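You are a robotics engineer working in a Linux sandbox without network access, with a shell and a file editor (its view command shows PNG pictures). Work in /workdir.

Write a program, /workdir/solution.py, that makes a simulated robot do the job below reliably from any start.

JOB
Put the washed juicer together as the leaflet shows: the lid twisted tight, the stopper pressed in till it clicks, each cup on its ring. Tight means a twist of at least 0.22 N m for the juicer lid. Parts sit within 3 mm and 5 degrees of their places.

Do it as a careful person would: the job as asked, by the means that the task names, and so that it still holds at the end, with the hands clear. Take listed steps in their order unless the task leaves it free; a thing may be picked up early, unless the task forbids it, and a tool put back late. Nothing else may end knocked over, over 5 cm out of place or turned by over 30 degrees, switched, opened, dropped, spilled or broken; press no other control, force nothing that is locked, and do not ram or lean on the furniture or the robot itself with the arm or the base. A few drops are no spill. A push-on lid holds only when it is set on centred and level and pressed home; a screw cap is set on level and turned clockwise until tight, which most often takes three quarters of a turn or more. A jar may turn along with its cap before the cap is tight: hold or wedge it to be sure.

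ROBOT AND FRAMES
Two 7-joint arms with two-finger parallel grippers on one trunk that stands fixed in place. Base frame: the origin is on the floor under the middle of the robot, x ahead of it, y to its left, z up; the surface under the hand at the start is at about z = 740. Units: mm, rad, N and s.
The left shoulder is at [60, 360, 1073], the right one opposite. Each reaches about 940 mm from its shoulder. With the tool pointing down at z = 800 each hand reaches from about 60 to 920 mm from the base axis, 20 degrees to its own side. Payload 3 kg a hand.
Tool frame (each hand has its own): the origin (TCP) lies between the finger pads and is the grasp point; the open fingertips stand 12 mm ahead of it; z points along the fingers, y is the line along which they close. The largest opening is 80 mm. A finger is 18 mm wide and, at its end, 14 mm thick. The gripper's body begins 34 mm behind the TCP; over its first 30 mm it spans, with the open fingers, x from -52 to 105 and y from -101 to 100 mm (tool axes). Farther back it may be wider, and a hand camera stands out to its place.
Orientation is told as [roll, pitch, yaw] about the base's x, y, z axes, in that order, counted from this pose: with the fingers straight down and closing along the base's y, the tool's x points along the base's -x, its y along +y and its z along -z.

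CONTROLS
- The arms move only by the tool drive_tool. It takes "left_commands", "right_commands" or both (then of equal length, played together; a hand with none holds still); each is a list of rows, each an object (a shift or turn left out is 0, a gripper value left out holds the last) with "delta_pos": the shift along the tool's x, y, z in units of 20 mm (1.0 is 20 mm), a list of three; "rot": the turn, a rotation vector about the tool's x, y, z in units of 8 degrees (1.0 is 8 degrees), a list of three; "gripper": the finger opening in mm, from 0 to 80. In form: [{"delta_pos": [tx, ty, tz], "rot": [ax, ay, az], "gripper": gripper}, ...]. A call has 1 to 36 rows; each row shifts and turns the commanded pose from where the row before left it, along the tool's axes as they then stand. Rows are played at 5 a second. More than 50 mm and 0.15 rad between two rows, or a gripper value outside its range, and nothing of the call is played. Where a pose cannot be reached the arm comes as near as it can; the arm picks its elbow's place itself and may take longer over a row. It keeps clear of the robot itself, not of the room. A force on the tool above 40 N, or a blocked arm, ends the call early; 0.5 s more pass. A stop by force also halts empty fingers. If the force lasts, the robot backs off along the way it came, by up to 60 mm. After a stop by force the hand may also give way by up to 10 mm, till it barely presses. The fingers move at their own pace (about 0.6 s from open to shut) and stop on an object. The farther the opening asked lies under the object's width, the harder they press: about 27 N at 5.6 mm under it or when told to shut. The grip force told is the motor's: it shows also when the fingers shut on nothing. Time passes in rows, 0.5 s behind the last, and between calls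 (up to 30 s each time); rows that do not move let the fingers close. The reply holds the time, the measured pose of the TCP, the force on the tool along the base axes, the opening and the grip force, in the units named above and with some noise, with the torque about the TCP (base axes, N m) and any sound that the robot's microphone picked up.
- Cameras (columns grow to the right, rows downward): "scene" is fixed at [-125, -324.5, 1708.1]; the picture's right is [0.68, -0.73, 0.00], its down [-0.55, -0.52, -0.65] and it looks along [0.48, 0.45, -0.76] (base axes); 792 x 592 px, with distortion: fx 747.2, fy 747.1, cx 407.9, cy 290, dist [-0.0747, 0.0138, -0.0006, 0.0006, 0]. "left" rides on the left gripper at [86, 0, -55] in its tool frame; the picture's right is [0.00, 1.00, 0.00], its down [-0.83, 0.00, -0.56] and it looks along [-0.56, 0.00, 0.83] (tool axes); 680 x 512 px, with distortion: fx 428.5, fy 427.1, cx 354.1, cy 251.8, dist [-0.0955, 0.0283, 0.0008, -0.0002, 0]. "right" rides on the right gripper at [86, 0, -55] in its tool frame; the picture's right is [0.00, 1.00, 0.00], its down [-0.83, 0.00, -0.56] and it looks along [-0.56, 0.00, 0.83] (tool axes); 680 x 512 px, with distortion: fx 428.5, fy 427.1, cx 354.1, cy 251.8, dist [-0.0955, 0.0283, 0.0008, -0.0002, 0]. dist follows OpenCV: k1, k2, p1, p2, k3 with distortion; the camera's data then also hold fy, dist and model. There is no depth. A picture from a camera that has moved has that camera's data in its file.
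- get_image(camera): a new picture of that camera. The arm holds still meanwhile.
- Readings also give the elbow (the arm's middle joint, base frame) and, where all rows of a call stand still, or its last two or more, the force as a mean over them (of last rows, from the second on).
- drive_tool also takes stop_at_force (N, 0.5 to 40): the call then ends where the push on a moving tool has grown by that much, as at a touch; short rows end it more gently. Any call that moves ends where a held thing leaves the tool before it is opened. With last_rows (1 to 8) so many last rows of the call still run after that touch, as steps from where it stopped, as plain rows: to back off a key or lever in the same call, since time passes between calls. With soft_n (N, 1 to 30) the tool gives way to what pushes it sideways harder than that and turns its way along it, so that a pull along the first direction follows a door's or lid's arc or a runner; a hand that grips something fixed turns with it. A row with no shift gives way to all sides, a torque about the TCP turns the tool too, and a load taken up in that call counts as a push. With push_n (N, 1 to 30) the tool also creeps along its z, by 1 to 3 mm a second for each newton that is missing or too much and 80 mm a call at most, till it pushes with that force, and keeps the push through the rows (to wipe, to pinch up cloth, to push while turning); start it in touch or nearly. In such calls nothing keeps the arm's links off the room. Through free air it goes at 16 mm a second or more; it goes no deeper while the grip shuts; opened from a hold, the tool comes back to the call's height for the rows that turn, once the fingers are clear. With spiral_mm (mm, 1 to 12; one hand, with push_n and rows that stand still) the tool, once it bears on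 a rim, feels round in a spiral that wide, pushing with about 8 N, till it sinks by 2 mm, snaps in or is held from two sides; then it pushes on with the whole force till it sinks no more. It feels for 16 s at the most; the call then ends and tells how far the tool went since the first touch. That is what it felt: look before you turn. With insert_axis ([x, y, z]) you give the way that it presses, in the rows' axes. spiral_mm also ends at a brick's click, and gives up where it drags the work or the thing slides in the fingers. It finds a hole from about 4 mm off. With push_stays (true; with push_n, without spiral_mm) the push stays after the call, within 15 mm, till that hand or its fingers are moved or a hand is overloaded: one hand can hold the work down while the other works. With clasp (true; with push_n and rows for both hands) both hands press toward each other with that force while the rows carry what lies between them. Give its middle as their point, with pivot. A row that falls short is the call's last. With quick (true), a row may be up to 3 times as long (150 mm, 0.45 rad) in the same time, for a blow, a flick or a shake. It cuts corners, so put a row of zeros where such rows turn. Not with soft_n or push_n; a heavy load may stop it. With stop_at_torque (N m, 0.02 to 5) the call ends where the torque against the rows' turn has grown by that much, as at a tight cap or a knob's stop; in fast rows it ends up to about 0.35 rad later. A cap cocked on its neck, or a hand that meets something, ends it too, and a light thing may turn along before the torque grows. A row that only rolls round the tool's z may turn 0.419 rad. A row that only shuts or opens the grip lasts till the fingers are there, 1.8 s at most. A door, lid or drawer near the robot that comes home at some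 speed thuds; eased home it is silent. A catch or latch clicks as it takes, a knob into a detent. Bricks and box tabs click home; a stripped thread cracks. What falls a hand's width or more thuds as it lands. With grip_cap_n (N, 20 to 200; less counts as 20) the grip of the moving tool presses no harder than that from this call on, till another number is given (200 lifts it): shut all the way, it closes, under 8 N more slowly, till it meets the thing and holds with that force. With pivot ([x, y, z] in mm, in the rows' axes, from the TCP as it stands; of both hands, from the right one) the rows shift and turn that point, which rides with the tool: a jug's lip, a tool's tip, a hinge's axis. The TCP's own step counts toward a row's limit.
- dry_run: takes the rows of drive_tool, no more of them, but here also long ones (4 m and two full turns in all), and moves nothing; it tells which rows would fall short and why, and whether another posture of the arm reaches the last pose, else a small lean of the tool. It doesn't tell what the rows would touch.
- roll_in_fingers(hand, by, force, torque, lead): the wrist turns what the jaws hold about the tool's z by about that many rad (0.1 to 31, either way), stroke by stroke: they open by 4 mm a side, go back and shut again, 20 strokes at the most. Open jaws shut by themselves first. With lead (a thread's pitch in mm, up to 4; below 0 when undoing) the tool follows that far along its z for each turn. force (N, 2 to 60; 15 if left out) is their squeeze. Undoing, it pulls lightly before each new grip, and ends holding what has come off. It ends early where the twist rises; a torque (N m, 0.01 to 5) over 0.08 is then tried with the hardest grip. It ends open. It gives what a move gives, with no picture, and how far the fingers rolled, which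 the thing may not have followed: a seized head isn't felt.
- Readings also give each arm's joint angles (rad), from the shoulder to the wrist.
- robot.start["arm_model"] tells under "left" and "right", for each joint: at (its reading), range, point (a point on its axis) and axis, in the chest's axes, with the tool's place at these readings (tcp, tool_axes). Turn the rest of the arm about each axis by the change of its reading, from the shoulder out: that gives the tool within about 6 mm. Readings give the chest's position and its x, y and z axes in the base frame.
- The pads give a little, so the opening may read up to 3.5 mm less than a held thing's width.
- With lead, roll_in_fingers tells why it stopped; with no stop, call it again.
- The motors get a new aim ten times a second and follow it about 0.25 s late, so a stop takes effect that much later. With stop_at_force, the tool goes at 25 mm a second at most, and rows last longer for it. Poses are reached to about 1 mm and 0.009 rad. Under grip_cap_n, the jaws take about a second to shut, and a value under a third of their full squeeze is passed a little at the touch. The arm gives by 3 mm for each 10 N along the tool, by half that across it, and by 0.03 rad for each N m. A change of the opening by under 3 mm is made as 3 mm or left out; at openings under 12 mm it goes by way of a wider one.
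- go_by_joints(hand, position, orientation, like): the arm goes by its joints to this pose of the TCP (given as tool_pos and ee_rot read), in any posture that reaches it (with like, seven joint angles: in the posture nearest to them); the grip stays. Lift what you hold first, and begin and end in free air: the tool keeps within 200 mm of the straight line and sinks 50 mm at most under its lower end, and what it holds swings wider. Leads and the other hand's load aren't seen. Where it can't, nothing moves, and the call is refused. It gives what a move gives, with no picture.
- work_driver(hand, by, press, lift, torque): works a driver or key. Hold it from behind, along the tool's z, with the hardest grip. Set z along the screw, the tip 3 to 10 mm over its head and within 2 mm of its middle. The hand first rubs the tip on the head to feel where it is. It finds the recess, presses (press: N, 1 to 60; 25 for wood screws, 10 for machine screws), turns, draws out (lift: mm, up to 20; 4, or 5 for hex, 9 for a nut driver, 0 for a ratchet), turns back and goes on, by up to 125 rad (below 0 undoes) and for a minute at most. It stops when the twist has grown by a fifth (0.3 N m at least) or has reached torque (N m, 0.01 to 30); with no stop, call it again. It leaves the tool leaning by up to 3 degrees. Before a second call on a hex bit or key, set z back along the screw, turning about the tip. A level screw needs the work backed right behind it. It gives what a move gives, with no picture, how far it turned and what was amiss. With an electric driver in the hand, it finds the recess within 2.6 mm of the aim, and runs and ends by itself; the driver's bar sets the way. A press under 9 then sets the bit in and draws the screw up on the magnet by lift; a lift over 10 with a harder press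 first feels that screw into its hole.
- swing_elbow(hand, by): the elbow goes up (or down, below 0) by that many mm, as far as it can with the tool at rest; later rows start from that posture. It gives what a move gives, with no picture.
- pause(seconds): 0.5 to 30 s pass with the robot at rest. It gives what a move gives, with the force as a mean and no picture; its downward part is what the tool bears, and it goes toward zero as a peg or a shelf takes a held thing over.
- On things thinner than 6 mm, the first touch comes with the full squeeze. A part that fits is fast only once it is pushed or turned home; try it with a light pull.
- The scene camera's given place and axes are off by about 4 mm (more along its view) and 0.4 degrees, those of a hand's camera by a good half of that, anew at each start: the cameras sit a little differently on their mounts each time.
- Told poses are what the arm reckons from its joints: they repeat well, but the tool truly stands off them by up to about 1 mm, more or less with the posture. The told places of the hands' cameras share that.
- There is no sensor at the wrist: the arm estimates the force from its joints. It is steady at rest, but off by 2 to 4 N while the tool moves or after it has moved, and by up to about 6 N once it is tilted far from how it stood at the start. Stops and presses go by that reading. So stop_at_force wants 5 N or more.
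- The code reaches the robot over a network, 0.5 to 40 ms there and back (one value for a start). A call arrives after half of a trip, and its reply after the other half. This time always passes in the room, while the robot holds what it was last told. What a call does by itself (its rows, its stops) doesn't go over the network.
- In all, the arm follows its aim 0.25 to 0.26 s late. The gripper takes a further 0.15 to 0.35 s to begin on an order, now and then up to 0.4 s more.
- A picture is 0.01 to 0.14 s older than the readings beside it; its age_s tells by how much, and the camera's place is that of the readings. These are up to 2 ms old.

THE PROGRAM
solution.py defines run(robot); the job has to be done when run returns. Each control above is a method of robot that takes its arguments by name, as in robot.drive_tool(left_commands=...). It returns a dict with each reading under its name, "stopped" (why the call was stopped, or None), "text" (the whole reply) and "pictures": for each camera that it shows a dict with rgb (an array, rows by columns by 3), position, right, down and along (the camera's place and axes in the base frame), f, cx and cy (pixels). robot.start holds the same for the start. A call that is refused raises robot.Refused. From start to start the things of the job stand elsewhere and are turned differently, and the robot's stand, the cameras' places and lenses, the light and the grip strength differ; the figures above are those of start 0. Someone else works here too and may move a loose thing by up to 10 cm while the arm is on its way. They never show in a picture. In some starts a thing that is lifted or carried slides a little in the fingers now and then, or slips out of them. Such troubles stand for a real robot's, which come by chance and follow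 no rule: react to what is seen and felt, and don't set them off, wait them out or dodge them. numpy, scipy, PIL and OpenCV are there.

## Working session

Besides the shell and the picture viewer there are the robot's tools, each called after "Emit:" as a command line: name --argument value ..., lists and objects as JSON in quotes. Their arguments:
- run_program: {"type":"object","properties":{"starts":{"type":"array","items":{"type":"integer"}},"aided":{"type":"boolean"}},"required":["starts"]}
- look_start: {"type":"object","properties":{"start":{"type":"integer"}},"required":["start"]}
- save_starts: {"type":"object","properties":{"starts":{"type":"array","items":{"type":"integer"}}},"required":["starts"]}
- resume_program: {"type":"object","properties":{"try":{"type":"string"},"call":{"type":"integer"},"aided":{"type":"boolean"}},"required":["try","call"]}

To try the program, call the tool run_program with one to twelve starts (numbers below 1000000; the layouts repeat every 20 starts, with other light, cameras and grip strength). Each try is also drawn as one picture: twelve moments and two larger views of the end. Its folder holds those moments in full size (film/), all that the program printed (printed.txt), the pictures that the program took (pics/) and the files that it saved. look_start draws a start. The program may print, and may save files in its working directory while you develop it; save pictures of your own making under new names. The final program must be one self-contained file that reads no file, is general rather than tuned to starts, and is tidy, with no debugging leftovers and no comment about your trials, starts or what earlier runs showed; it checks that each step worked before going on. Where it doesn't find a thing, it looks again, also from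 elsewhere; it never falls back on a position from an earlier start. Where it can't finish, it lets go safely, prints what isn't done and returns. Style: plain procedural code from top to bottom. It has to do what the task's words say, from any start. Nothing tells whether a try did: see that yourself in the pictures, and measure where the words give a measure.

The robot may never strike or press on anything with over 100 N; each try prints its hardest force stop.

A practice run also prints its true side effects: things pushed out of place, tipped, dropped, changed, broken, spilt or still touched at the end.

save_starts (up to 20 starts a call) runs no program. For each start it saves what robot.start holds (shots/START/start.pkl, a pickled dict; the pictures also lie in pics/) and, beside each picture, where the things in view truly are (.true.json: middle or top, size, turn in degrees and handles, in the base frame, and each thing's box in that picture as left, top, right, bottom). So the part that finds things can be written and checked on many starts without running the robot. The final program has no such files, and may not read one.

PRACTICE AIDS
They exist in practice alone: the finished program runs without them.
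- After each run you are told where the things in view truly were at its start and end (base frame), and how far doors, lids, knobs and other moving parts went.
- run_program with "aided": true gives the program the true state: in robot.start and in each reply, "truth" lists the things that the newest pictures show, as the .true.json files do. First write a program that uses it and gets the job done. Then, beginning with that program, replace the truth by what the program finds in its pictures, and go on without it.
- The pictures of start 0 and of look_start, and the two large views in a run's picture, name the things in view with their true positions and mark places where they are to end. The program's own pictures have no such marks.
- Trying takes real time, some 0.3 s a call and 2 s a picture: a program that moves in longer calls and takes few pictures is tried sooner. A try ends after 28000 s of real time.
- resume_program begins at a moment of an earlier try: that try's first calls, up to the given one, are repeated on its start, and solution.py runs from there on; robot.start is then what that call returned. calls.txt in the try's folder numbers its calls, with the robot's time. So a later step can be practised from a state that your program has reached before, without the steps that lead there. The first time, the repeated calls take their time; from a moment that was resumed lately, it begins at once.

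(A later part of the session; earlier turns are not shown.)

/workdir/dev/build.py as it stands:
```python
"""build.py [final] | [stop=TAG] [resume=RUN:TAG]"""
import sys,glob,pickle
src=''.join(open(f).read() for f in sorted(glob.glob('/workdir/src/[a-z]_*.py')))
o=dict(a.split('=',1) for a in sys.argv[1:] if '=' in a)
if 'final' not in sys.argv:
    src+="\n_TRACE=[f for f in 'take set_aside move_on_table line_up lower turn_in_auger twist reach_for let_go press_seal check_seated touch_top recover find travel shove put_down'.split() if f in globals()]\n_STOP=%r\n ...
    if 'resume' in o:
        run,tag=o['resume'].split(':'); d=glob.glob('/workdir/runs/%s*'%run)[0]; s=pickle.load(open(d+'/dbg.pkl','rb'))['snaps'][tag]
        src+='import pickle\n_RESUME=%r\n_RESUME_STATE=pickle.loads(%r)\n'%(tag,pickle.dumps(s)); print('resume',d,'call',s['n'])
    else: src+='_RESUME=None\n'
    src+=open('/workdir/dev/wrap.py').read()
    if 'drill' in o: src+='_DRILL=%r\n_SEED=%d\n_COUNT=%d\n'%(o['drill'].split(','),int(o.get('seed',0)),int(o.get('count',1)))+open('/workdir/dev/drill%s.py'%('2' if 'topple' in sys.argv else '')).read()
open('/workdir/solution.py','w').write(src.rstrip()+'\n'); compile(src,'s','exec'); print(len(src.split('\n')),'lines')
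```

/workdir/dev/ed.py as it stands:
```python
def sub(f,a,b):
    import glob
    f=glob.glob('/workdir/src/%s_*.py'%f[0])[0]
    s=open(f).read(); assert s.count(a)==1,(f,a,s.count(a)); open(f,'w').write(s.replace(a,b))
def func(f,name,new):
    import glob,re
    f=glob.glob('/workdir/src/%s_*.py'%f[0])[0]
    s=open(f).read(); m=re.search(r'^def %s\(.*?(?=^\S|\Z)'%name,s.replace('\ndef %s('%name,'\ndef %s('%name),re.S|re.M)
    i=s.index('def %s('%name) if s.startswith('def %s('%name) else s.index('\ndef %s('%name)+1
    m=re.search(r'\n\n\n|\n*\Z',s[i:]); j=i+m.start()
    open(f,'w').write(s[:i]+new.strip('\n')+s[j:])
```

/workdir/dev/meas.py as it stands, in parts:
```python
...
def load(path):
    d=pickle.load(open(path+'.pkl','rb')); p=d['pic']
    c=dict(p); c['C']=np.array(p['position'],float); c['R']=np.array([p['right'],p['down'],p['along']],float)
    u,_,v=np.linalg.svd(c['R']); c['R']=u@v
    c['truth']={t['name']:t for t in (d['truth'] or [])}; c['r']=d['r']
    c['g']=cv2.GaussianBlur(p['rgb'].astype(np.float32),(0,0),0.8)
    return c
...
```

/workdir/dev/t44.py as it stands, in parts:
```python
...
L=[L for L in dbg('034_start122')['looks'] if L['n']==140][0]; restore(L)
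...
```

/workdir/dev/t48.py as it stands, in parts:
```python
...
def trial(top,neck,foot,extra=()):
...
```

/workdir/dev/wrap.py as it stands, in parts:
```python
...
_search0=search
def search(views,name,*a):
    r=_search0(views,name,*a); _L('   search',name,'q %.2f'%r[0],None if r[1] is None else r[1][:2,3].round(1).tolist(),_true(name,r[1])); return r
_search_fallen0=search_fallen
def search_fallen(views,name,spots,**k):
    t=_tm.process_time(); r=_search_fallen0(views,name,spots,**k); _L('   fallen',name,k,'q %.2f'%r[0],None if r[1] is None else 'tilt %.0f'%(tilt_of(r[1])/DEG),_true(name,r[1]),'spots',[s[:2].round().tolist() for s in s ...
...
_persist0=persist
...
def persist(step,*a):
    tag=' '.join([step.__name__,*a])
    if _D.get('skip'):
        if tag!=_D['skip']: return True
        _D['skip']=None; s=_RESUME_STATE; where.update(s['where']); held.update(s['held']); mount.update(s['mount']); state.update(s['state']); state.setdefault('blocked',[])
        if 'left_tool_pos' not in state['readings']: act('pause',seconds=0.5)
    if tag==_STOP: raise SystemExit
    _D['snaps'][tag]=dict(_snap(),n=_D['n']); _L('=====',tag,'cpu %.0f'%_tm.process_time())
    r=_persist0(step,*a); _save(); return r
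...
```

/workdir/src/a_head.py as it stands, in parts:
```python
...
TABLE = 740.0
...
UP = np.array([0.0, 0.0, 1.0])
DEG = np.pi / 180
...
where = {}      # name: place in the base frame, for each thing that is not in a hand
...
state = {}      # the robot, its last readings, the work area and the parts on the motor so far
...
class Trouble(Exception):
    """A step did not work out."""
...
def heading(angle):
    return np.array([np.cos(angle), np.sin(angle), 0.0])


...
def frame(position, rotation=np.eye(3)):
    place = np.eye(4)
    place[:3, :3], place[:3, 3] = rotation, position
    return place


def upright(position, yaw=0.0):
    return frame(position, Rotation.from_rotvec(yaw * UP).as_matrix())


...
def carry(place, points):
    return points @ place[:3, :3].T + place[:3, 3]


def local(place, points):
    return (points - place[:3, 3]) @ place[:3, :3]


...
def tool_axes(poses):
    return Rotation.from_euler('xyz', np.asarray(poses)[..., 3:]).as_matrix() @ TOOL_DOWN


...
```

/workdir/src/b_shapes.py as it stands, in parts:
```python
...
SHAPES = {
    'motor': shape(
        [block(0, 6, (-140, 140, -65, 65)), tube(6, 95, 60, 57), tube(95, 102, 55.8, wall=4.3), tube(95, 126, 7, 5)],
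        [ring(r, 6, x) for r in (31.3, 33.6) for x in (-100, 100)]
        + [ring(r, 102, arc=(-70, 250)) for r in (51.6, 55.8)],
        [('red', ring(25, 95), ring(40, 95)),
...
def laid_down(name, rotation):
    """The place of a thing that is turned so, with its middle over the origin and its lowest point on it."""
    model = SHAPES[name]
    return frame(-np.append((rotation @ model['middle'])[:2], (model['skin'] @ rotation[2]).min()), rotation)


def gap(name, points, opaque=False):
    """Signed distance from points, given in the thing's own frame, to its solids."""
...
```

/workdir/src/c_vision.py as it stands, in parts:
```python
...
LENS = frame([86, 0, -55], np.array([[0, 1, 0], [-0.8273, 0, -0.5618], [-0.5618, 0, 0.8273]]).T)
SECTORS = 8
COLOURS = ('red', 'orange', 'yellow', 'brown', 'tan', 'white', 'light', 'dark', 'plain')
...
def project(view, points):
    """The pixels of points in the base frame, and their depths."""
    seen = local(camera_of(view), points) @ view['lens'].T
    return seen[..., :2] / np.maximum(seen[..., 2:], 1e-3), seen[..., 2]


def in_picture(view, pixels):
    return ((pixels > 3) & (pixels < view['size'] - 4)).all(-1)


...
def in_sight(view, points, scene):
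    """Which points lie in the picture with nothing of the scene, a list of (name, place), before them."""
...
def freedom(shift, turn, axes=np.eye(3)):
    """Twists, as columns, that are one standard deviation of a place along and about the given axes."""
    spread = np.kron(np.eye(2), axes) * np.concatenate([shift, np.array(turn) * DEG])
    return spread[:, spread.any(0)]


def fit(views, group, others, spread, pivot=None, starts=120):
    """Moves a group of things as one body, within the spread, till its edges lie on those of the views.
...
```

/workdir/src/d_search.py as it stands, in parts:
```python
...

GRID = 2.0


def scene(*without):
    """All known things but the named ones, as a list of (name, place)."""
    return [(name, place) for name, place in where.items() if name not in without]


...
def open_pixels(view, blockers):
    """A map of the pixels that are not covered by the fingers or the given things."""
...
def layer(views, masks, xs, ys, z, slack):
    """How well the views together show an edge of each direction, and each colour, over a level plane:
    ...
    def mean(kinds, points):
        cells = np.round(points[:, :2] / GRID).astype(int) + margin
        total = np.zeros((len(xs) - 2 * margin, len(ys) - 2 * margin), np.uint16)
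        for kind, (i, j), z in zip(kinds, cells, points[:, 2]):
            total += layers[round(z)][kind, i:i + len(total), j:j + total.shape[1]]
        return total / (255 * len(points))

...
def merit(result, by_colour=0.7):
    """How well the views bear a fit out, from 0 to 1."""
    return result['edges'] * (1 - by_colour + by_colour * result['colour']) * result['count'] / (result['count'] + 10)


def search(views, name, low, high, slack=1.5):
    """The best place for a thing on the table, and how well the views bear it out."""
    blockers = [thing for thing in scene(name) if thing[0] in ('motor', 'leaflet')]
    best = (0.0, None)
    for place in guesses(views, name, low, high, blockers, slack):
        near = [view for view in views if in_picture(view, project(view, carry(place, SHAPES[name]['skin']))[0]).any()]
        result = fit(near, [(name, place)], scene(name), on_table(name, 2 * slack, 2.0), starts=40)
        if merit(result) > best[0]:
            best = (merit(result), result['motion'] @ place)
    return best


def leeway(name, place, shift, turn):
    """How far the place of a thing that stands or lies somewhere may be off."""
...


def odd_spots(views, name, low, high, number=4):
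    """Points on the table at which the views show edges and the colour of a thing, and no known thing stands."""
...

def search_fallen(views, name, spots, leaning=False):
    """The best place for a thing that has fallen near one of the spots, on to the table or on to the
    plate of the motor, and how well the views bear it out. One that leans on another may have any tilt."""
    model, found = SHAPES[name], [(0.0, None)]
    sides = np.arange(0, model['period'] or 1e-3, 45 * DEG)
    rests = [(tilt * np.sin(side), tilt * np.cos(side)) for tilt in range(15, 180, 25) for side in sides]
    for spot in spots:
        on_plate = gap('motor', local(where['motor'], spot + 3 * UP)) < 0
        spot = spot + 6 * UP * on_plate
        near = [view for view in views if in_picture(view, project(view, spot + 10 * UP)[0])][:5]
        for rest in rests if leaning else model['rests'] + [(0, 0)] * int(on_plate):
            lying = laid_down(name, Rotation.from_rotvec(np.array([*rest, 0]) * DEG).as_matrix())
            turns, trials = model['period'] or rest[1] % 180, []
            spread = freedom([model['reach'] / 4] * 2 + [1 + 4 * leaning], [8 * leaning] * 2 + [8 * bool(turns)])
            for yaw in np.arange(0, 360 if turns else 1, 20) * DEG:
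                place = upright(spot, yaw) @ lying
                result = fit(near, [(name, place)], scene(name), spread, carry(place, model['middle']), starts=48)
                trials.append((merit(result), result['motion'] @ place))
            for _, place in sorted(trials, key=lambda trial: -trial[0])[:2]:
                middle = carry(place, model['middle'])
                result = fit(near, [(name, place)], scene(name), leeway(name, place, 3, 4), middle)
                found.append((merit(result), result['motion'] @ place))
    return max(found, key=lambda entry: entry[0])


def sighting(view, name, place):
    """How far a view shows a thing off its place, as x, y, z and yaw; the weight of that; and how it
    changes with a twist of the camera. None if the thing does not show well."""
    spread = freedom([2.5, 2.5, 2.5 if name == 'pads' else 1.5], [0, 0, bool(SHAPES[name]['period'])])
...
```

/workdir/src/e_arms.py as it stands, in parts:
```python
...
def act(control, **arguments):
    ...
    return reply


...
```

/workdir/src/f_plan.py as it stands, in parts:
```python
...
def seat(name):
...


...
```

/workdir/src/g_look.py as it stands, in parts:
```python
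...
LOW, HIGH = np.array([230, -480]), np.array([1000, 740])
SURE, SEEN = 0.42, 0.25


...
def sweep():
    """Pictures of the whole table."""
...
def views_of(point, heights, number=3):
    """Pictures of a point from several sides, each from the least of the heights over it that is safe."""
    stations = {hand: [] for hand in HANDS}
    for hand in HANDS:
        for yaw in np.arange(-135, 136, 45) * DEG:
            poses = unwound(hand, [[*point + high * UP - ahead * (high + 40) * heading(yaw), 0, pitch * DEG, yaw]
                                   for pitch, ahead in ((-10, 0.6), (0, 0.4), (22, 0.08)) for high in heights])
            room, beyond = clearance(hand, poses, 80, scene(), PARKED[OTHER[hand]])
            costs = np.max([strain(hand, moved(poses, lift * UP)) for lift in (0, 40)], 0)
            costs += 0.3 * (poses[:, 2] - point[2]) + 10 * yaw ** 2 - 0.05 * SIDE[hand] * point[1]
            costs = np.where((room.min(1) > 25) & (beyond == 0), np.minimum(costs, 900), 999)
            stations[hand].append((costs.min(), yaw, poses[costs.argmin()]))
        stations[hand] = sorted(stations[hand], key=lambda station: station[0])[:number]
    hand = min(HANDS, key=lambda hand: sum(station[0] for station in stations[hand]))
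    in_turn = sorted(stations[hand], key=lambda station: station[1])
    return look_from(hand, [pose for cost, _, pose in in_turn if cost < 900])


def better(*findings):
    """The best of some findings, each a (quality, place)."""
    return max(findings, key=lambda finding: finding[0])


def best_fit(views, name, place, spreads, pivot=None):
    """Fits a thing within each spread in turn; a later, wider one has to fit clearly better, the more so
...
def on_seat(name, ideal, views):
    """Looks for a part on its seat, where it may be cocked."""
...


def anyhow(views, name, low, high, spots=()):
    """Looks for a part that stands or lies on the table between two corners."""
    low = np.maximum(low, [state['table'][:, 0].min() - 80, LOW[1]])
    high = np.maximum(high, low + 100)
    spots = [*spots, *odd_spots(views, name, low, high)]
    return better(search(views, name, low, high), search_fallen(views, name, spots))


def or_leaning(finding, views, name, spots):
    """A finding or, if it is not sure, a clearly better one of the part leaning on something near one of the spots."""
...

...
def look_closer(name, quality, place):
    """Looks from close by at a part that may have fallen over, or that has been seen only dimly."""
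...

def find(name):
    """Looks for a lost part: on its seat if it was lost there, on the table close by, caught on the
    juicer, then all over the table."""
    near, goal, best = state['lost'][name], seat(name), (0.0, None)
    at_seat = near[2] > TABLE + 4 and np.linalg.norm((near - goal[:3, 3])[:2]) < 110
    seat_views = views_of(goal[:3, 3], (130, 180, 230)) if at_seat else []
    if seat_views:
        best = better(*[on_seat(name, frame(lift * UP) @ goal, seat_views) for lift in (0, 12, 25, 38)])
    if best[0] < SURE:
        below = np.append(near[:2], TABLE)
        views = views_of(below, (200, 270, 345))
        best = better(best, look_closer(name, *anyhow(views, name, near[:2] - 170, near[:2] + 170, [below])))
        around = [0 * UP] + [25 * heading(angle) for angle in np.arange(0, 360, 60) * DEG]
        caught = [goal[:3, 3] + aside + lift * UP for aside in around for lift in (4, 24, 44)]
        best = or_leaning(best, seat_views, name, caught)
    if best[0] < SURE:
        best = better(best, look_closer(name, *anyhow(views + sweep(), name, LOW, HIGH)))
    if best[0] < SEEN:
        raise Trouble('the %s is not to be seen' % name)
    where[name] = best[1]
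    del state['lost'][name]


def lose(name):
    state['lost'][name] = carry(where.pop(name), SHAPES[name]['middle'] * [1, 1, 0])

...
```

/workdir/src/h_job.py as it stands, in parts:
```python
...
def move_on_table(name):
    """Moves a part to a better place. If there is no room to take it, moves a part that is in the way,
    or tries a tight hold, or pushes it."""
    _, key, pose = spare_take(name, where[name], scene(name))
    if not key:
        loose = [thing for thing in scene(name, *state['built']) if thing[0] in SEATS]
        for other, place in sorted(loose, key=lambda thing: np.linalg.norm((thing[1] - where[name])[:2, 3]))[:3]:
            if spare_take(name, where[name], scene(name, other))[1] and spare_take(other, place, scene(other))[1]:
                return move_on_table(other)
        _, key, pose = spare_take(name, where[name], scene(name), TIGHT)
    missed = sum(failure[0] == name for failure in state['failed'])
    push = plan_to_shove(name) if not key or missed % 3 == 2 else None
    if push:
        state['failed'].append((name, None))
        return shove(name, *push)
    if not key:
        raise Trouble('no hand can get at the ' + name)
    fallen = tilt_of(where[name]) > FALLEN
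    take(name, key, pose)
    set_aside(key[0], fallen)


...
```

View /workdir/pics/a.png

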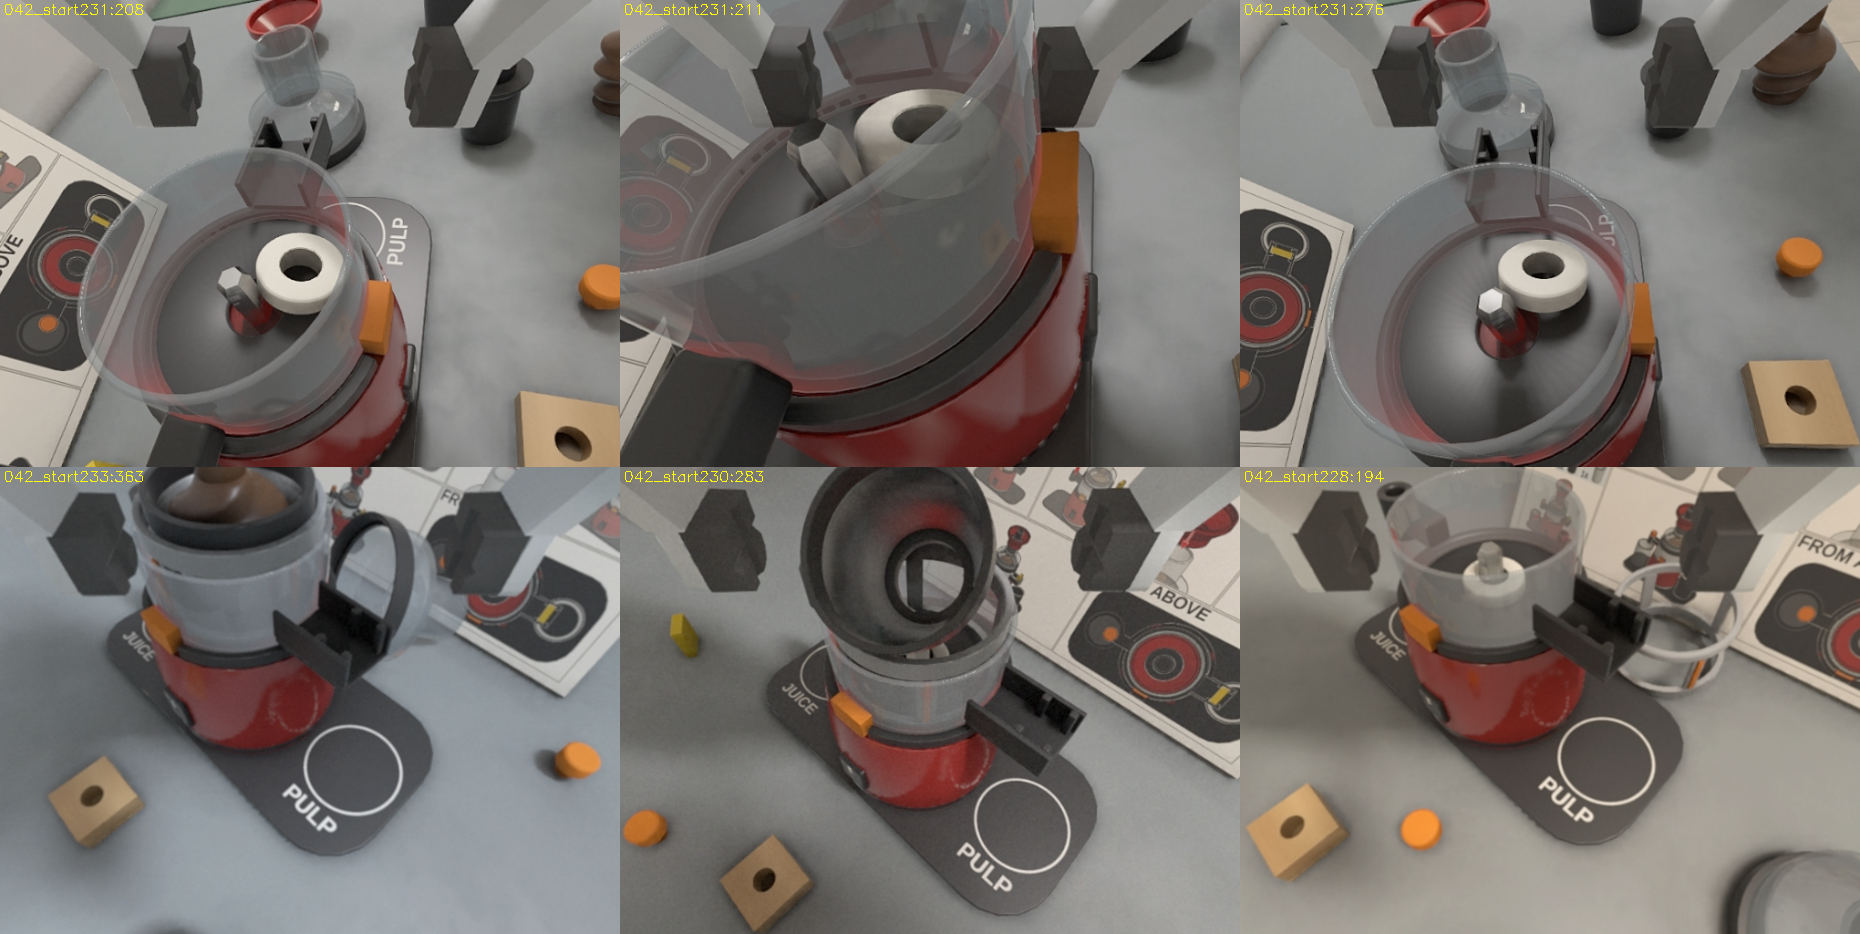

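```bash
cd /workdir/dev; export OMP_NUM_THREADS=1 OPENBLAS_NUM_THREADS=1; cat > _e.py <<'E'
from ed import *
func('d','odd_spots','''def odd_spots(views, name, low, high, number=10):
    """Points on the table at which the views show edges and the colour of a thing, and no known thing stands."""
    model = SHAPES[name]
    xs, ys = [np.arange(low[i], high[i], 4.0) for i in (0, 1)]
    masks = [open_pixels(view, scene(name)) for view in views]
    shown = layer(views, masks, xs, ys, TABLE + 0.7 * model['radius'], 3.0) / 255
    edges, colour = [cv2.GaussianBlur(part, (0, 0), model['reach'] / 8)
                     for part in (shown[:SECTORS].mean(0), shown[SECTORS + COLOURS.index(model['paint'][-1][0])])]
    score, grid = edges * (0.1 + colour), np.stack(np.meshgrid(xs, ys, [TABLE], indexing='ij'), -1)[:, :, 0]
    spots = []
    while len(spots) < number and score.max() > 0:
        spots.append(grid[np.unravel_index(score.argmax(), score.shape)])
        score[np.linalg.norm(grid - spots[-1], axis=-1) < 0.7 * model['reach']] = 0
    return spots


def room_round(name, place):
    """How near a thing at a place comes to the others; below zero it would be inside one."""
    skin = carry(place, SHAPES[name]['skin'])
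    return min(gap(other, local(theirs, skin)).min() for other, theirs in scene(name))
''')
func('d','search_fallen','''def search_fallen(views, name, spots, leaning=False):
    """The best place for a thing that has fallen near one of the spots, on to the table or on to the
    plate of the motor, and how well the views bear it out. One that leans on another may have any tilt."""
    model, best = SHAPES[name], (0.0, None)
    sides = np.arange(0, model['period'] or 1e-3, 60 * DEG)
    rests = [(tilt * np.sin(side), tilt * np.cos(side)) for tilt in range(15, 180, 25) for side in sides]
    for spot in spots:
        on_plate = gap('motor', local(where['motor'], spot + 3 * UP)) < 0
        spot = spot + 6 * UP * on_plate
        near = [view for view in views if in_picture(view, project(view, spot + 10 * UP)[0])]
        near = sorted(near, key=lambda view: not in_sight(view, spot + [model['reach'] * UP], scene(name))[0])[:5]
        for rest in rests if leaning else model['rests'] + [(0, 0)] * int(on_plate):
            lying = laid_down(name, Rotation.from_rotvec(np.array([*rest, 0]) * DEG).as_matrix())
            turns, trials = model['period'] or rest[1] % 180, []
            spread = freedom([model['reach'] / 4] * 2 + [1 + 4 * leaning], [8 * leaning] * 2 + [8 * bool(turns)])
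            for place in [upright(spot, yaw) @ lying for yaw in np.arange(0, 360 if turns else 1, 20) * DEG]:
                if room_round(name, place) > -8 - model['reach'] / 3:
                    result = fit(near, [(name, place)], scene(name), spread, carry(place, model['middle']), starts=48)
                    trials.append((merit(result), result['motion'] @ place))
            for _, place in sorted(trials, key=lambda trial: -trial[0])[:2]:
                middle = carry(place, model['middle'])
                result = fit(near, [(name, place)], scene(name), leeway(name, place, 3, 4), middle)
                if -8 < room_round(name, result['motion'] @ place) < (10 if leaning else np.inf):
                    best = better(best, (merit(result), result['motion'] @ place))
        if best[0] > SURE + 0.08:
            break
    return best
''')
sub('g','''def better(*findings):
    """The best of some findings, each a (quality, place)."""
    return max(findings, key=lambda finding: finding[0])


''','')
sub('d','''def search(views''','''def better(*findings):
    """The best of some findings, each a (quality, place)."""
    return max(findings, key=lambda finding: finding[0])


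def search(views''')
sub('d','''        if merit(result) > best[0]:
            best = (merit(result), result['motion'] @ place)
''','''        best = better(best, (merit(result), result['motion'] @ place))
''')
sub('g','SURE, SEEN = 0.42, 0.25\n','')
sub('d','GRID = 2.0\n','GRID = 2.0\nSURE, SEEN = 0.42, 0.25\n')
sub('g','''    high = np.maximum(high, low + 100)
''','''    high = np.maximum(np.minimum(high, [state['area'][2] - 20, state['wall'] - 15]), low + 60)
''')
sub('g','''            costs += 0.3 * (poses[:, 2] - point[2])''','''            sight = np.linspace(point + 25 * UP, poses[:, :3] + tool_axes(poses) @ LENS[:3, 3], 30)
            costs += 150 * np.any([gap(name, local(where[name], sight)).min(0) < 5 for name in state['built']], 0)
            costs += 0.3 * (poses[:, 2] - point[2])''')
func('g','find','''def find(name):
    """Looks for a lost part: on its seat if it was lost there, on the table close by, all over the table
    and behind the motor, and last whether it has been caught on the juicer."""
    near, goal, views, best = state['lost'][name], seat(name), [], (0.0, None)
    at_seat = near[2] > TABLE + 4 and np.linalg.norm((near - goal[:3, 3])[:2]) < 110
    seat_views = views_of(goal[:3, 3], (130, 180, 230)) if at_seat else []
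    if seat_views:
        best = better(*[on_seat(name, frame(lift * UP) @ goal, seat_views) for lift in (0, 12, 25, 38)])
    if best[0] < SURE:
        below = np.append(near[:2], TABLE)
        views = views_of(below, (200, 270, 345))
        best = better(best, look_closer(name, *anyhow(views, name, near[:2] - 170, near[:2] + 170, [below])))
    if best[0] < SURE:
        behind = where['motor'][:3, 3] + 115 * heading(0)
        views = views_of(behind, (200, 270, 345)) + views
        best = better(best, look_closer(name, *anyhow(views[:3], name, behind[:2] - [70, 170], behind[:2] + 170)))
    if best[0] < SURE:
        best = better(best, look_closer(name, *anyhow(views + sweep(), name, LOW, HIGH)))
    around = [0 * UP] + [25 * heading(angle) for angle in np.arange(0, 360, 60) * DEG]
    best = or_leaning(best, seat_views, name, [goal[:3, 3] + aside + lift * UP for aside in around for lift in (4, 24, 44)])
    if best[0] < SEEN:
        raise Trouble('the %s is not to be seen' % name)
    where[name] = best[1]
    del state['lost'][name]
''')
sub('h','''    if not key:
        raise Trouble('no hand can get at the ' + name)
''','''    if not key:
        lose(name)
        raise Trouble('no hand can get at the ' + name)
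''')
s=open('build.py').read().replace("s=pickle.load(open(d+'/dbg.pkl','rb'))['snaps'][tag]","""D=pickle.load(open(d+'/dbg.pkl','rb')); tag,_,n=tag.partition('@'); s=D['snaps'][tag]
        if n: L=[L for L in D['looks'] if L['n']>=int(n)][0]; s={k:L[k] for k in ('where','held','mount','state','n')}; s['again']=1"""); open('build.py','w').write(s)
s=open('wrap.py').read().replace("""act('pause',seconds=0.5)
""","""act('pause',seconds=0.5)
        if s.get('again'): _persist0(recover)
"""); open('wrap.py','w').write(s)
E
python _e.py; cd ..; python dev/build.py "resume=042_start228:put_on cage@173" "stop=put_on strainer"
```

```text
resume /workdir/runs/042_start228 call 178
1973 lines
```

Emit:
resume_program --try "042_start228" --call 178 --aided true

```text
start 228: the program ran to its end; ended at 631 s after 236 calls; force stops 0; side effects: none; picture: runs/043_start228/film.png
truly, at the start (base frame, mm): juicer motor middle [655.0, 97.0, 803.0], turned -88.0 degrees; juicer bowl middle [821.0, 393.0, 765.0], turned 0.0 degrees; shaft seal middle [479.0, 172.0, 746.0], turned -111.0 degrees; sweeper cage middle [538.0, 336.0, 767.0], turned -156.0 degrees; juice strainer middle [409.0, 536.0, 772.0], turned 94.0 degrees; juicer auger middle [489.0, -52.0, 777.0], turned 144.0 degrees; feed hopper middle [670.0, -340.0, 762.0], turned -155.0 degrees; food pusher middle [531.0, -148.0, 784.0], turned -12.0 degrees; pulp gate middle [415.0, 186.0, 756.0], turned -77.0 degrees; juice cup middle [542.0, 489.0, 778.0], turned 154.0 degrees; pulp cup middle [512.0, -338.0, 778.0], turned 75.0 degrees; juicer lid middle [653.0, -164.0, 787.0], turned 78.0 degrees; spout stopper middle [539.0, 43.0, 752.0], turned -1.0 degrees; stopper block middle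 [485.0, 100.0, 749.0], turned -90.0 degrees
truly, at the end (base frame, mm): juicer motor middle [655.0, 97.0, 803.0], turned -88.0 degrees; juicer bowl middle [651.0, 99.0, 860.0], turned -88.0 degrees; shaft seal middle [655.0, 96.0, 842.0], turned -62.0 degrees; sweeper cage middle [656.0, 96.0, 866.0], turned 103.0 degrees; juice strainer middle [409.0, 536.0, 772.0], turned 94.0 degrees; juicer auger middle [489.0, -52.0, 777.0], turned 144.0 degrees; feed hopper middle [670.0, -340.0, 762.0], turned -155.0 degrees; food pusher middle [531.0, -148.0, 784.0], turned -12.0 degrees; pulp gate middle [415.0, 186.0, 756.0], turned -77.0 degrees; juice cup middle [542.0, 489.0, 778.0], turned 154.0 degrees; pulp cup middle [512.0, -338.0, 778.0], turned 75.0 degrees; juicer lid middle [653.0, -164.0, 787.0], turned 78.0 degrees; spout stopper middle [539.0, 43.0, 752.0], turned -1.0 degrees; juicer leaflet middle [906.0, 41.0, 873.0], turned -84.0 degrees; stopper block middle [485.0, 100.0, 749.0], turned -90.0 degrees
Trouble: the cage is not in the left hand
stopped at put_on strainer
calls 414 looks 38 cpu 152
```

```bash
cd /workdir; grep -v '      \. ' runs/043_start228/log.txt | grep -E 'search|fallen|take|!!!|shove' | cut -c1-130; python dev/build.py "resume=042_start230:put_on strainer@272" "stop=put_on auger"
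```

```text
 199  265.9    search cage q 0.10 [627.9, -90.9] ERR [-137.1, -117.9, -4.8] yaw 0.0 truetilt 173 age 0
 199  265.9    fallen cage {} q 0.18 tilt 94 ERR [-6.5, -7.9, 14.2] yaw 0.0 truetilt 173 age 0 spots [[669.0, 75.0], [731.0, -11.0
 222  318.5    search cage q 0.23 [763.4, 26.6] ERR [-1.6, -0.4, -5.2] yaw 0.0 truetilt 173 age 0
 222  318.5    fallen cage {} q 0.31 tilt 174 ERR [0.0, 2.5, -2.2] yaw 0.0 truetilt 173 age 0 spots [[758.0, 19.0]] cpu 4
 222  318.5    fallen cage {'leaning': True} q 0.48 tilt 173 ERR [0.4, -0.4, 0.2] yaw 0.0 truetilt 173 age 0 spots [[758.0, 19.0]]
 222  318.5 take cage ('right', (3.5, 4, 9, 43.4), -130, -1, 0, 0)
 272  422.8    search cage q 0.49 [515.4, 213.0] ERR [1.4, -0.0, -0.5] yaw 0.0 truetilt 180 age 0
 272  422.8    fallen cage {} q 0.63 tilt 180 ERR [1.1, -0.1, -0.1] yaw 0.0 truetilt 180 age 0 spots [[487.0, 186.0], [494.0, 188.
 286  438.4    search cage q 0.40 [515.1, 213.0] ERR [1.1, 0.0, -0.3] yaw 0.0 truetilt 180 age 0
 286  438.4    fallen cage {} q 0.66 tilt 180 ERR [1.0, -0.0, -0.2] yaw 0.0 truetilt 180 age 0 spots [[515.0, 213.0]] cpu 3
 286  438.4 take cage ('left', (3.5, 4, 9, 43.4), -125, 1, 0, 0)
 323  501.3    search cage q 0.14 [493.0, 330.3] ERR [-0.0, 7.3, -18.7] yaw 0.0 truetilt 90 age 0
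 323  501.3    fallen cage {} q 0.52 tilt 90 ERR [1.6, 0.3, -0.7] yaw 0.0 truetilt 90 age 0 spots [[477.0, 323.0], [494.0, 313.0],
 335  515.5    search cage q 0.09 [486.9, 330.0] ERR [-6.1, 7.0, -19.0] yaw 0.0 truetilt 90 age 0
 335  515.5    fallen cage {} q 0.55 tilt 90 ERR [1.4, 0.0, 0.0] yaw 0.0 truetilt 90 age 0 spots [[495.0, 323.0]] cpu 2
 335  515.5 take cage ('left', (51.5, 4, 9, 43.4), -50, -1, 0, 0)
 357  545.3 !!! travel the cage is not in the left hand
 371  558.1    search cage q 0.66 [668.2, 448.8] ERR [1.2, 0.8, 0.9] yaw 0.0 truetilt 0 age 0
 371  558.1    fallen cage {} q 0.47 tilt 180 ERR [1.2, 1.0, -3.6] yaw 0.0 truetilt 0 age 0 spots [[728.0, 419.0], [622.0, 401.0],
 385  593.6    search cage q 0.59 [667.8, 448.9] ERR [0.8, 0.9, 1.0] yaw 0.0 truetilt 0 age 0
 385  593.6    fallen cage {} q 0.39 tilt 180 ERR [0.6, 0.9, 1.4] yaw 0.0 truetilt 0 age 0 spots [[668.0, 449.0]] cpu 2
 385  593.6 take cage ('left', (51.5, 4, 9, 43.4), 0, -1, 0, 0)
resume /workdir/runs/042_start230 call 277
1973 lines
```

Emit:
resume_program --try "042_start230" --call 277 --aided true

```text
start 230: the program ran to its end; ended at 684 s after 172 calls; force stops 0; side effects: none; picture: runs/044_start230/film.png
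truly, at the start (base frame, mm): juicer motor middle [530.0, 7.0, 803.0], turned -89.0 degrees; juicer bowl middle [573.0, 289.0, 765.0], turned -87.0 degrees; shaft seal middle [311.0, 32.0, 746.0], turned 117.0 degrees; sweeper cage middle [337.0, 246.0, 767.0], turned 93.0 degrees; juice strainer middle [342.0, 380.0, 772.0], turned 44.0 degrees; juicer auger middle [348.0, -95.0, 777.0], turned 61.0 degrees; feed hopper middle [369.0, -196.0, 762.0], turned 178.0 degrees; food pusher middle [496.0, -426.0, 784.0], turned 33.0 degrees; pulp gate middle [636.0, 6.0, 756.0], turned -37.0 degrees; juice cup middle [527.0, 469.0, 778.0], turned -78.0 degrees; pulp cup middle [387.0, -446.0, 778.0], turned -82.0 degrees; juicer lid middle [514.0, -277.0, 787.0], turned 153.0 degrees; spout stopper middle [347.0, 85.0, 752.0], turned -12.0 degrees; juicer leaflet middle [767.0, 21.0, 873.0], turned -91.0 degrees; stopper block middle [385.0, 0.0, 749.0], turned -90.0 degrees
truly, at the end (base frame, mm): juicer motor middle [530.0, 7.0, 803.0], turned -89.0 degrees; juicer bowl middle [526.0, 10.0, 860.0], turned -88.0 degrees; sweeper cage middle [531.0, 8.0, 866.0], turned 80.0 degrees; juice strainer middle [531.0, 8.0, 871.0], turned 114.0 degrees; juicer auger middle [348.0, -95.0, 777.0], turned 61.0 degrees; feed hopper middle [369.0, -196.0, 762.0], turned 178.0 degrees; food pusher middle [496.0, -426.0, 784.0], turned 33.0 degrees; pulp gate middle [451.0, 234.0, 756.0], turned -30.0 degrees; juice cup middle [527.0, 469.0, 778.0], turned -78.0 degrees; pulp cup middle [387.0, -446.0, 778.0], turned -82.0 degrees; juicer lid middle [514.0, -277.0, 787.0], turned 153.0 degrees; spout stopper middle [347.0, 85.0, 752.0], turned -12.0 degrees; stopper block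 middle [385.0, 0.0, 749.0], turned -90.0 degrees; juicer leaflet middle [771.0, 21.0, 873.0], turned -90.0 degrees
Trouble: the strainer is not where it was
stopped at put_on auger
calls 449 looks 38 cpu 207
```

```bash
cd /workdir; grep -v '      \. ' runs/044_start230/log.txt | grep -E 'search|fallen|take|!!!|shove' | cut -c1-130; python dev/build.py "resume=042_start233:put_on lid@342" "stop=tighten_lid"
```

```text
 298  386.6    search strainer q 0.05 [464.2, 90.2] ERR [-64.8, 81.2, -135.8] yaw 0.0 truetilt 44 age 0
 298  386.6    fallen strainer {} q 0.13 tilt 78 ERR [-4.7, -98.9, -124.9] yaw 0.0 truetilt 44 age 0 spots [[555.0, 18.0], [485.0,
 321  438.9    search strainer q 0.07 [496.7, -107.3] ERR [-32.3, -116.3, -135.1] yaw 0.0 truetilt 44 age 0
 321  438.9    fallen strainer {} q 0.14 tilt 177 ERR [-24.5, -106.4, -131.4] yaw 0.0 truetilt 44 age 0 spots [[524.0, -90.0]] cpu
 321  438.9    fallen strainer {'leaning': True} q 0.16 tilt 159 ERR [-27.0, -105.8, -131.6] yaw 0.0 truetilt 44 age 0 spots [[524
 340  482.4    search strainer q 0.05 [599.3, 80.6] ERR [75.3, 75.6, -122.4] yaw 0.0 truetilt 21 age 0
 340  482.4    fallen strainer {} q 0.13 tilt 74 ERR [16.5, 101.9, -114.2] yaw 0.0 truetilt 21 age 0 spots [[574.0, 77.0], [574.0,
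 354  519.5    search strainer q 0.03 [513.4, 84.9] ERR [-17.6, 76.9, -99.5] yaw 0.0 truetilt 0 age 0
 354  519.5    fallen strainer {} q 0.10 tilt 75 ERR [16.4, 111.9, -94.2] yaw 0.0 truetilt 0 age 0 spots [[540.0, 107.0]] cpu 2
 354  519.5    fallen strainer {'leaning': True} q 0.14 tilt 72 ERR [17.4, 97.1, -94.6] yaw 0.0 truetilt 0 age 0 spots [[540.0, 10
 410  583.2    search strainer q 0.10 [392.8, -418.1] ERR [-138.2, -426.1, -99.1] yaw 0.0 truetilt 0 age 0
 410  583.2    fallen strainer {} q 0.14 tilt 78 ERR [-9.6, 93.5, -89.9] yaw 0.0 truetilt 0 age 0 spots [[495.0, 108.0], [527.0, 1
 428  632.8    search strainer q 0.07 [491.2, 76.2] ERR [-39.8, 68.2, -99.2] yaw 0.0 truetilt 0 age 0
 428  632.8    fallen strainer {} q 0.11 tilt 77 ERR [-15.8, 101.5, -94.3] yaw 0.0 truetilt 0 age 0 spots [[521.0, 102.0]] cpu 4
 428  632.8    fallen strainer {'leaning': True} q 0.14 tilt 161 ERR [-27.4, 100.6, -102.0] yaw 0.0 truetilt 0 age 0 spots [[521.0
 428  632.8    fallen strainer {'leaning': True} q 0.62 tilt 44 ERR [-1.8, 1.6, 35.7] yaw 0.0 truetilt 0 age 0 spots [[529.0, 6.0]
 428  632.8 take strainer ('left', (59.5, 3, 9, 37.8), 0, 1, 0, 0)
 434  667.9 !!! reach_for the strainer is not where it was
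resume /workdir/runs/042_start233 call 347
1973 lines
```

Emit:
resume_program --try "042_start233" --call 347 --aided true

```text
start 233: the program ran to its end; ended at 1048 s after 328 calls; force stops 0; side effects: none; picture: runs/045_start233/film.png
truly, at the start (base frame, mm): juicer motor middle [520.0, 0.0, 803.0], turned -90.0 degrees; juicer bowl middle [691.0, 330.0, 765.0], turned -174.0 degrees; shaft seal middle [323.0, 257.0, 746.0], turned -173.0 degrees; sweeper cage middle [483.0, 238.0, 767.0], turned -130.0 degrees; juice strainer middle [372.0, 415.0, 772.0], turned 128.0 degrees; juicer auger middle [339.0, 78.0, 777.0], turned 115.0 degrees; feed hopper middle [500.0, -383.0, 762.0], turned 110.0 degrees; food pusher middle [648.0, -377.0, 784.0], turned -26.0 degrees; pulp gate middle [304.0, 153.0, 756.0], turned -103.0 degrees; juice cup middle [503.0, 364.0, 778.0], turned -119.0 degrees; pulp cup middle [368.0, -144.0, 778.0], turned 175.0 degrees; juicer lid middle [526.0, -243.0, 787.0], turned -167.0 degrees; spout stopper middle [617.0, -74.0, 752.0], turned 102.0 degrees; juicer leaflet middle [773.0, 33.0, 873.0], turned -92.0 degrees; stopper block middle [385.0, 0.0, 749.0], turned -90.0 degrees
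truly, at the end (base frame, mm): juicer motor middle [520.0, 0.0, 803.0], turned -90.0 degrees; juicer bowl middle [517.0, 3.0, 860.0], turned -91.0 degrees; sweeper cage middle [521.0, -1.0, 866.0], turned 178.0 degrees; juice strainer middle [521.0, -1.0, 871.0], turned 75.0 degrees; juicer auger middle [520.0, 0.0, 885.0], turned 90.0 degrees; feed hopper middle [500.0, -383.0, 762.0], turned 110.0 degrees; food pusher middle [648.0, -377.0, 784.0], turned -26.0 degrees; pulp gate middle [304.0, 153.0, 756.0], turned -103.0 degrees; juice cup middle [503.0, 364.0, 778.0], turned -119.0 degrees; pulp cup middle [368.0, -144.0, 778.0], turned 175.0 degrees; juicer lid middle [641.0, -40.0, 781.0], turned -105.0 degrees; spout stopper middle [624.0, -203.0, 752.0], turned 87.0 degrees
Trouble: no hand can get at the lid
Trouble: no hand can get at the lid
Trouble: no hand can get at the lid
Trouble: no hand can get at the lid
Trouble: no hand can get at the lid
Trouble: no hand can get at the lid
Trouble: no hand can get at the lid
Trouble: no hand can get at the lid
Not done: put the lid on, twist the lid tight, put the gate on, put the stopper on, press the stopper in, put the hopper on, put the pusher on, put the pulp cup on, put the juice cup on
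calls 675 looks 78 cpu 367
```

```bash
cd /workdir; grep -v '      \. ' runs/045_start233/log.txt | grep -E 'search|fallen|take|!!!|shove' | cut -c1-130; python dev/build.py "resume=042_start232:put_on cage@174" "stop=put_on strainer"
```

```text
 368  444.7    search lid q 0.06 [401.1, -50.1] ERR [-239.9, -10.1, 6.3] yaw 0.0 truetilt 113 age 0
 368  444.7    fallen lid {} q 0.10 tilt 109 ERR [-181.8, 175.4, 5.9] yaw 0.0 truetilt 113 age 0 spots [[539.0, -27.0], [461.0, 13
 388  493.4    search lid q 0.05 [438.9, 162.9] ERR [-202.1, 202.9, 6.4] yaw 0.0 truetilt 113 age 0
 388  493.4    fallen lid {} q 0.09 tilt 115 ERR [-206.9, 169.5, 7.4] yaw 0.0 truetilt 113 age 0 spots [[459.0, 135.0]] cpu 3
 388  493.4    fallen lid {'leaning': True} q 0.09 tilt 42 ERR [-144.3, 186.0, 34.4] yaw 0.0 truetilt 113 age 0 spots [[459.0, 135
 407  537.1    search lid q 0.13 [631.3, -38.8] ERR [-9.7, 1.2, 6.1] yaw 0.0 truetilt 113 age 0
 407  537.1    fallen lid {} q 0.51 tilt 114 ERR [-0.2, -0.3, -0.1] yaw 0.0 truetilt 113 age 0 spots [[593.0, -62.0], [609.0, -14.
 420  564.7    search lid q 0.12 [630.4, -31.5] ERR [-10.6, 8.5, 6.4] yaw 0.0 truetilt 113 age 0
 420  564.7    fallen lid {} q 0.48 tilt 113 ERR [-0.5, 0.3, 1.6] yaw 0.0 truetilt 113 age 0 spots [[641.0, -40.0]] cpu 3
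 420  564.7 !!! move_on_table no hand can get at the lid
 443  594.4    search lid q 0.13 [633.2, -27.9] ERR [-7.8, 12.1, 6.4] yaw 0.0 truetilt 113 age 0
 443  594.4    fallen lid {} q 0.48 tilt 113 ERR [-0.7, 0.4, 1.8] yaw 0.0 truetilt 113 age 0 spots [[604.0, -16.0], [614.0, -50.0]
 455  634.5    search lid q 0.12 [628.6, -32.8] ERR [-12.4, 7.2, 6.2] yaw 0.0 truetilt 113 age 0
 455  634.5    fallen lid {} q 0.48 tilt 113 ERR [-0.5, 0.2, 1.2] yaw 0.0 truetilt 113 age 0 spots [[640.0, -40.0]] cpu 4
 455  634.5 !!! move_on_table no hand can get at the lid
 478  666.1    search lid q 0.13 [634.2, -23.3] ERR [-6.8, 16.7, 6.6] yaw 0.0 truetilt 113 age 0
 478  666.1    fallen lid {} q 0.47 tilt 113 ERR [-0.5, 0.3, 1.4] yaw 0.0 truetilt 113 age 0 spots [[604.0, -16.0], [614.0, -50.0]
 490  705.7    search lid q 0.12 [630.4, -30.8] ERR [-10.6, 9.2, 6.6] yaw 0.0 truetilt 113 age 0
 490  705.7    fallen lid {} q 0.45 tilt 113 ERR [-0.7, 0.5, 1.7] yaw 0.0 truetilt 113 age 0 spots [[640.0, -40.0]] cpu 4
 490  705.7 !!! move_on_table no hand can get at the lid
 513  736.2    search lid q 0.13 [631.0, -33.9] ERR [-10.0, 6.1, 6.3] yaw 0.0 truetilt 113 age 0
 513  736.2    fallen lid {} q 0.48 tilt 113 ERR [-1.1, 0.5, 2.4] yaw 0.0 truetilt 113 age 0 spots [[604.0, -16.0], [614.0, -54.0]
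 525  776.0    search lid q 0.11 [628.7, -32.4] ERR [-12.3, 7.6, 6.7] yaw 0.0 truetilt 113 age 0
 525  776.0    fallen lid {} q 0.46 tilt 113 ERR [-0.9, 0.3, 0.8] yaw 0.0 truetilt 113 age 0 spots [[640.0, -39.0]] cpu 3
 525  776.0 !!! move_on_table no hand can get at the lid
 548  804.3    search lid q 0.12 [627.2, -33.0] ERR [-13.8, 7.0, 6.5] yaw 0.0 truetilt 113 age 0
 548  804.3    fallen lid {} q 0.51 tilt 113 ERR [-0.9, 0.3, 1.4] yaw 0.0 truetilt 113 age 0 spots [[603.0, -16.0], [613.0, -50.0]
 560  820.7    search lid q 0.12 [632.7, -30.7] ERR [-8.3, 9.3, 6.9] yaw 0.0 truetilt 113 age 0
 560  820.7    fallen lid {} q 0.47 tilt 113 ERR [-0.8, 0.4, 1.5] yaw 0.0 truetilt 113 age 0 spots [[640.0, -40.0]] cpu 3
 560  820.7 !!! move_on_table no hand can get at the lid
 584  851.7    search lid q 0.13 [634.6, -28.3] ERR [-6.4, 11.7, 6.6] yaw 0.0 truetilt 113 age 0
 584  851.7    fallen lid {} q 0.49 tilt 114 ERR [-0.3, 0.1, 0.6] yaw 0.0 truetilt 113 age 0 spots [[604.0, -16.0], [614.0, -54.0]
 596  889.6    search lid q 0.12 [632.6, -30.4] ERR [-8.4, 9.6, 7.1] yaw 0.0 truetilt 113 age 0
 596  889.6    fallen lid {} q 0.46 tilt 113 ERR [-0.1, 0.3, 1.3] yaw 0.0 truetilt 113 age 0 spots [[641.0, -40.0]] cpu 4
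 596  889.6 !!! move_on_table no hand can get at the lid
 620  923.4    search lid q 0.13 [633.0, -33.6] ERR [-8.0, 6.4, 6.3] yaw 0.0 truetilt 113 age 0
 620  923.4    fallen lid {} q 0.49 tilt 113 ERR [-0.8, 0.0, 0.8] yaw 0.0 truetilt 113 age 0 spots [[604.0, -16.0], [614.0, -50.0]
 632  963.4    search lid q 0.12 [630.2, -30.7] ERR [-10.8, 9.3, 6.6] yaw 0.0 truetilt 113 age 0
 632  963.4    fallen lid {} q 0.43 tilt 113 ERR [-0.8, 0.7, 2.1] yaw 0.0 truetilt 113 age 0 spots [[640.0, -40.0]] cpu 3
 632  963.4 !!! move_on_table no hand can get at the lid
 656  995.2    search lid q 0.12 [633.3, -39.7] ERR [-7.7, 0.3, 6.3] yaw 0.0 truetilt 113 age 0
 656  995.2    fallen lid {} q 0.48 tilt 114 ERR [-0.4, -0.2, 0.7] yaw 0.0 truetilt 113 age 0 spots [[603.0, -16.0], [613.0, -54.0
 669 1036.6    search lid q 0.13 [628.3, -32.6] ERR [-12.7, 7.4, 6.4] yaw 0.0 truetilt 113 age 0
 669 1036.6    fallen lid {} q 0.46 tilt 113 ERR [-1.0, 0.4, 1.6] yaw 0.0 truetilt 113 age 0 spots [[641.0, -40.0]] cpu 3
 669 1036.6 !!! move_on_table no hand can get at the lid
resume /workdir/runs/042_start232 call 179
1973 lines
```

```bash
cd /workdir; python dev/build.py
```

```text
1971 lines
```

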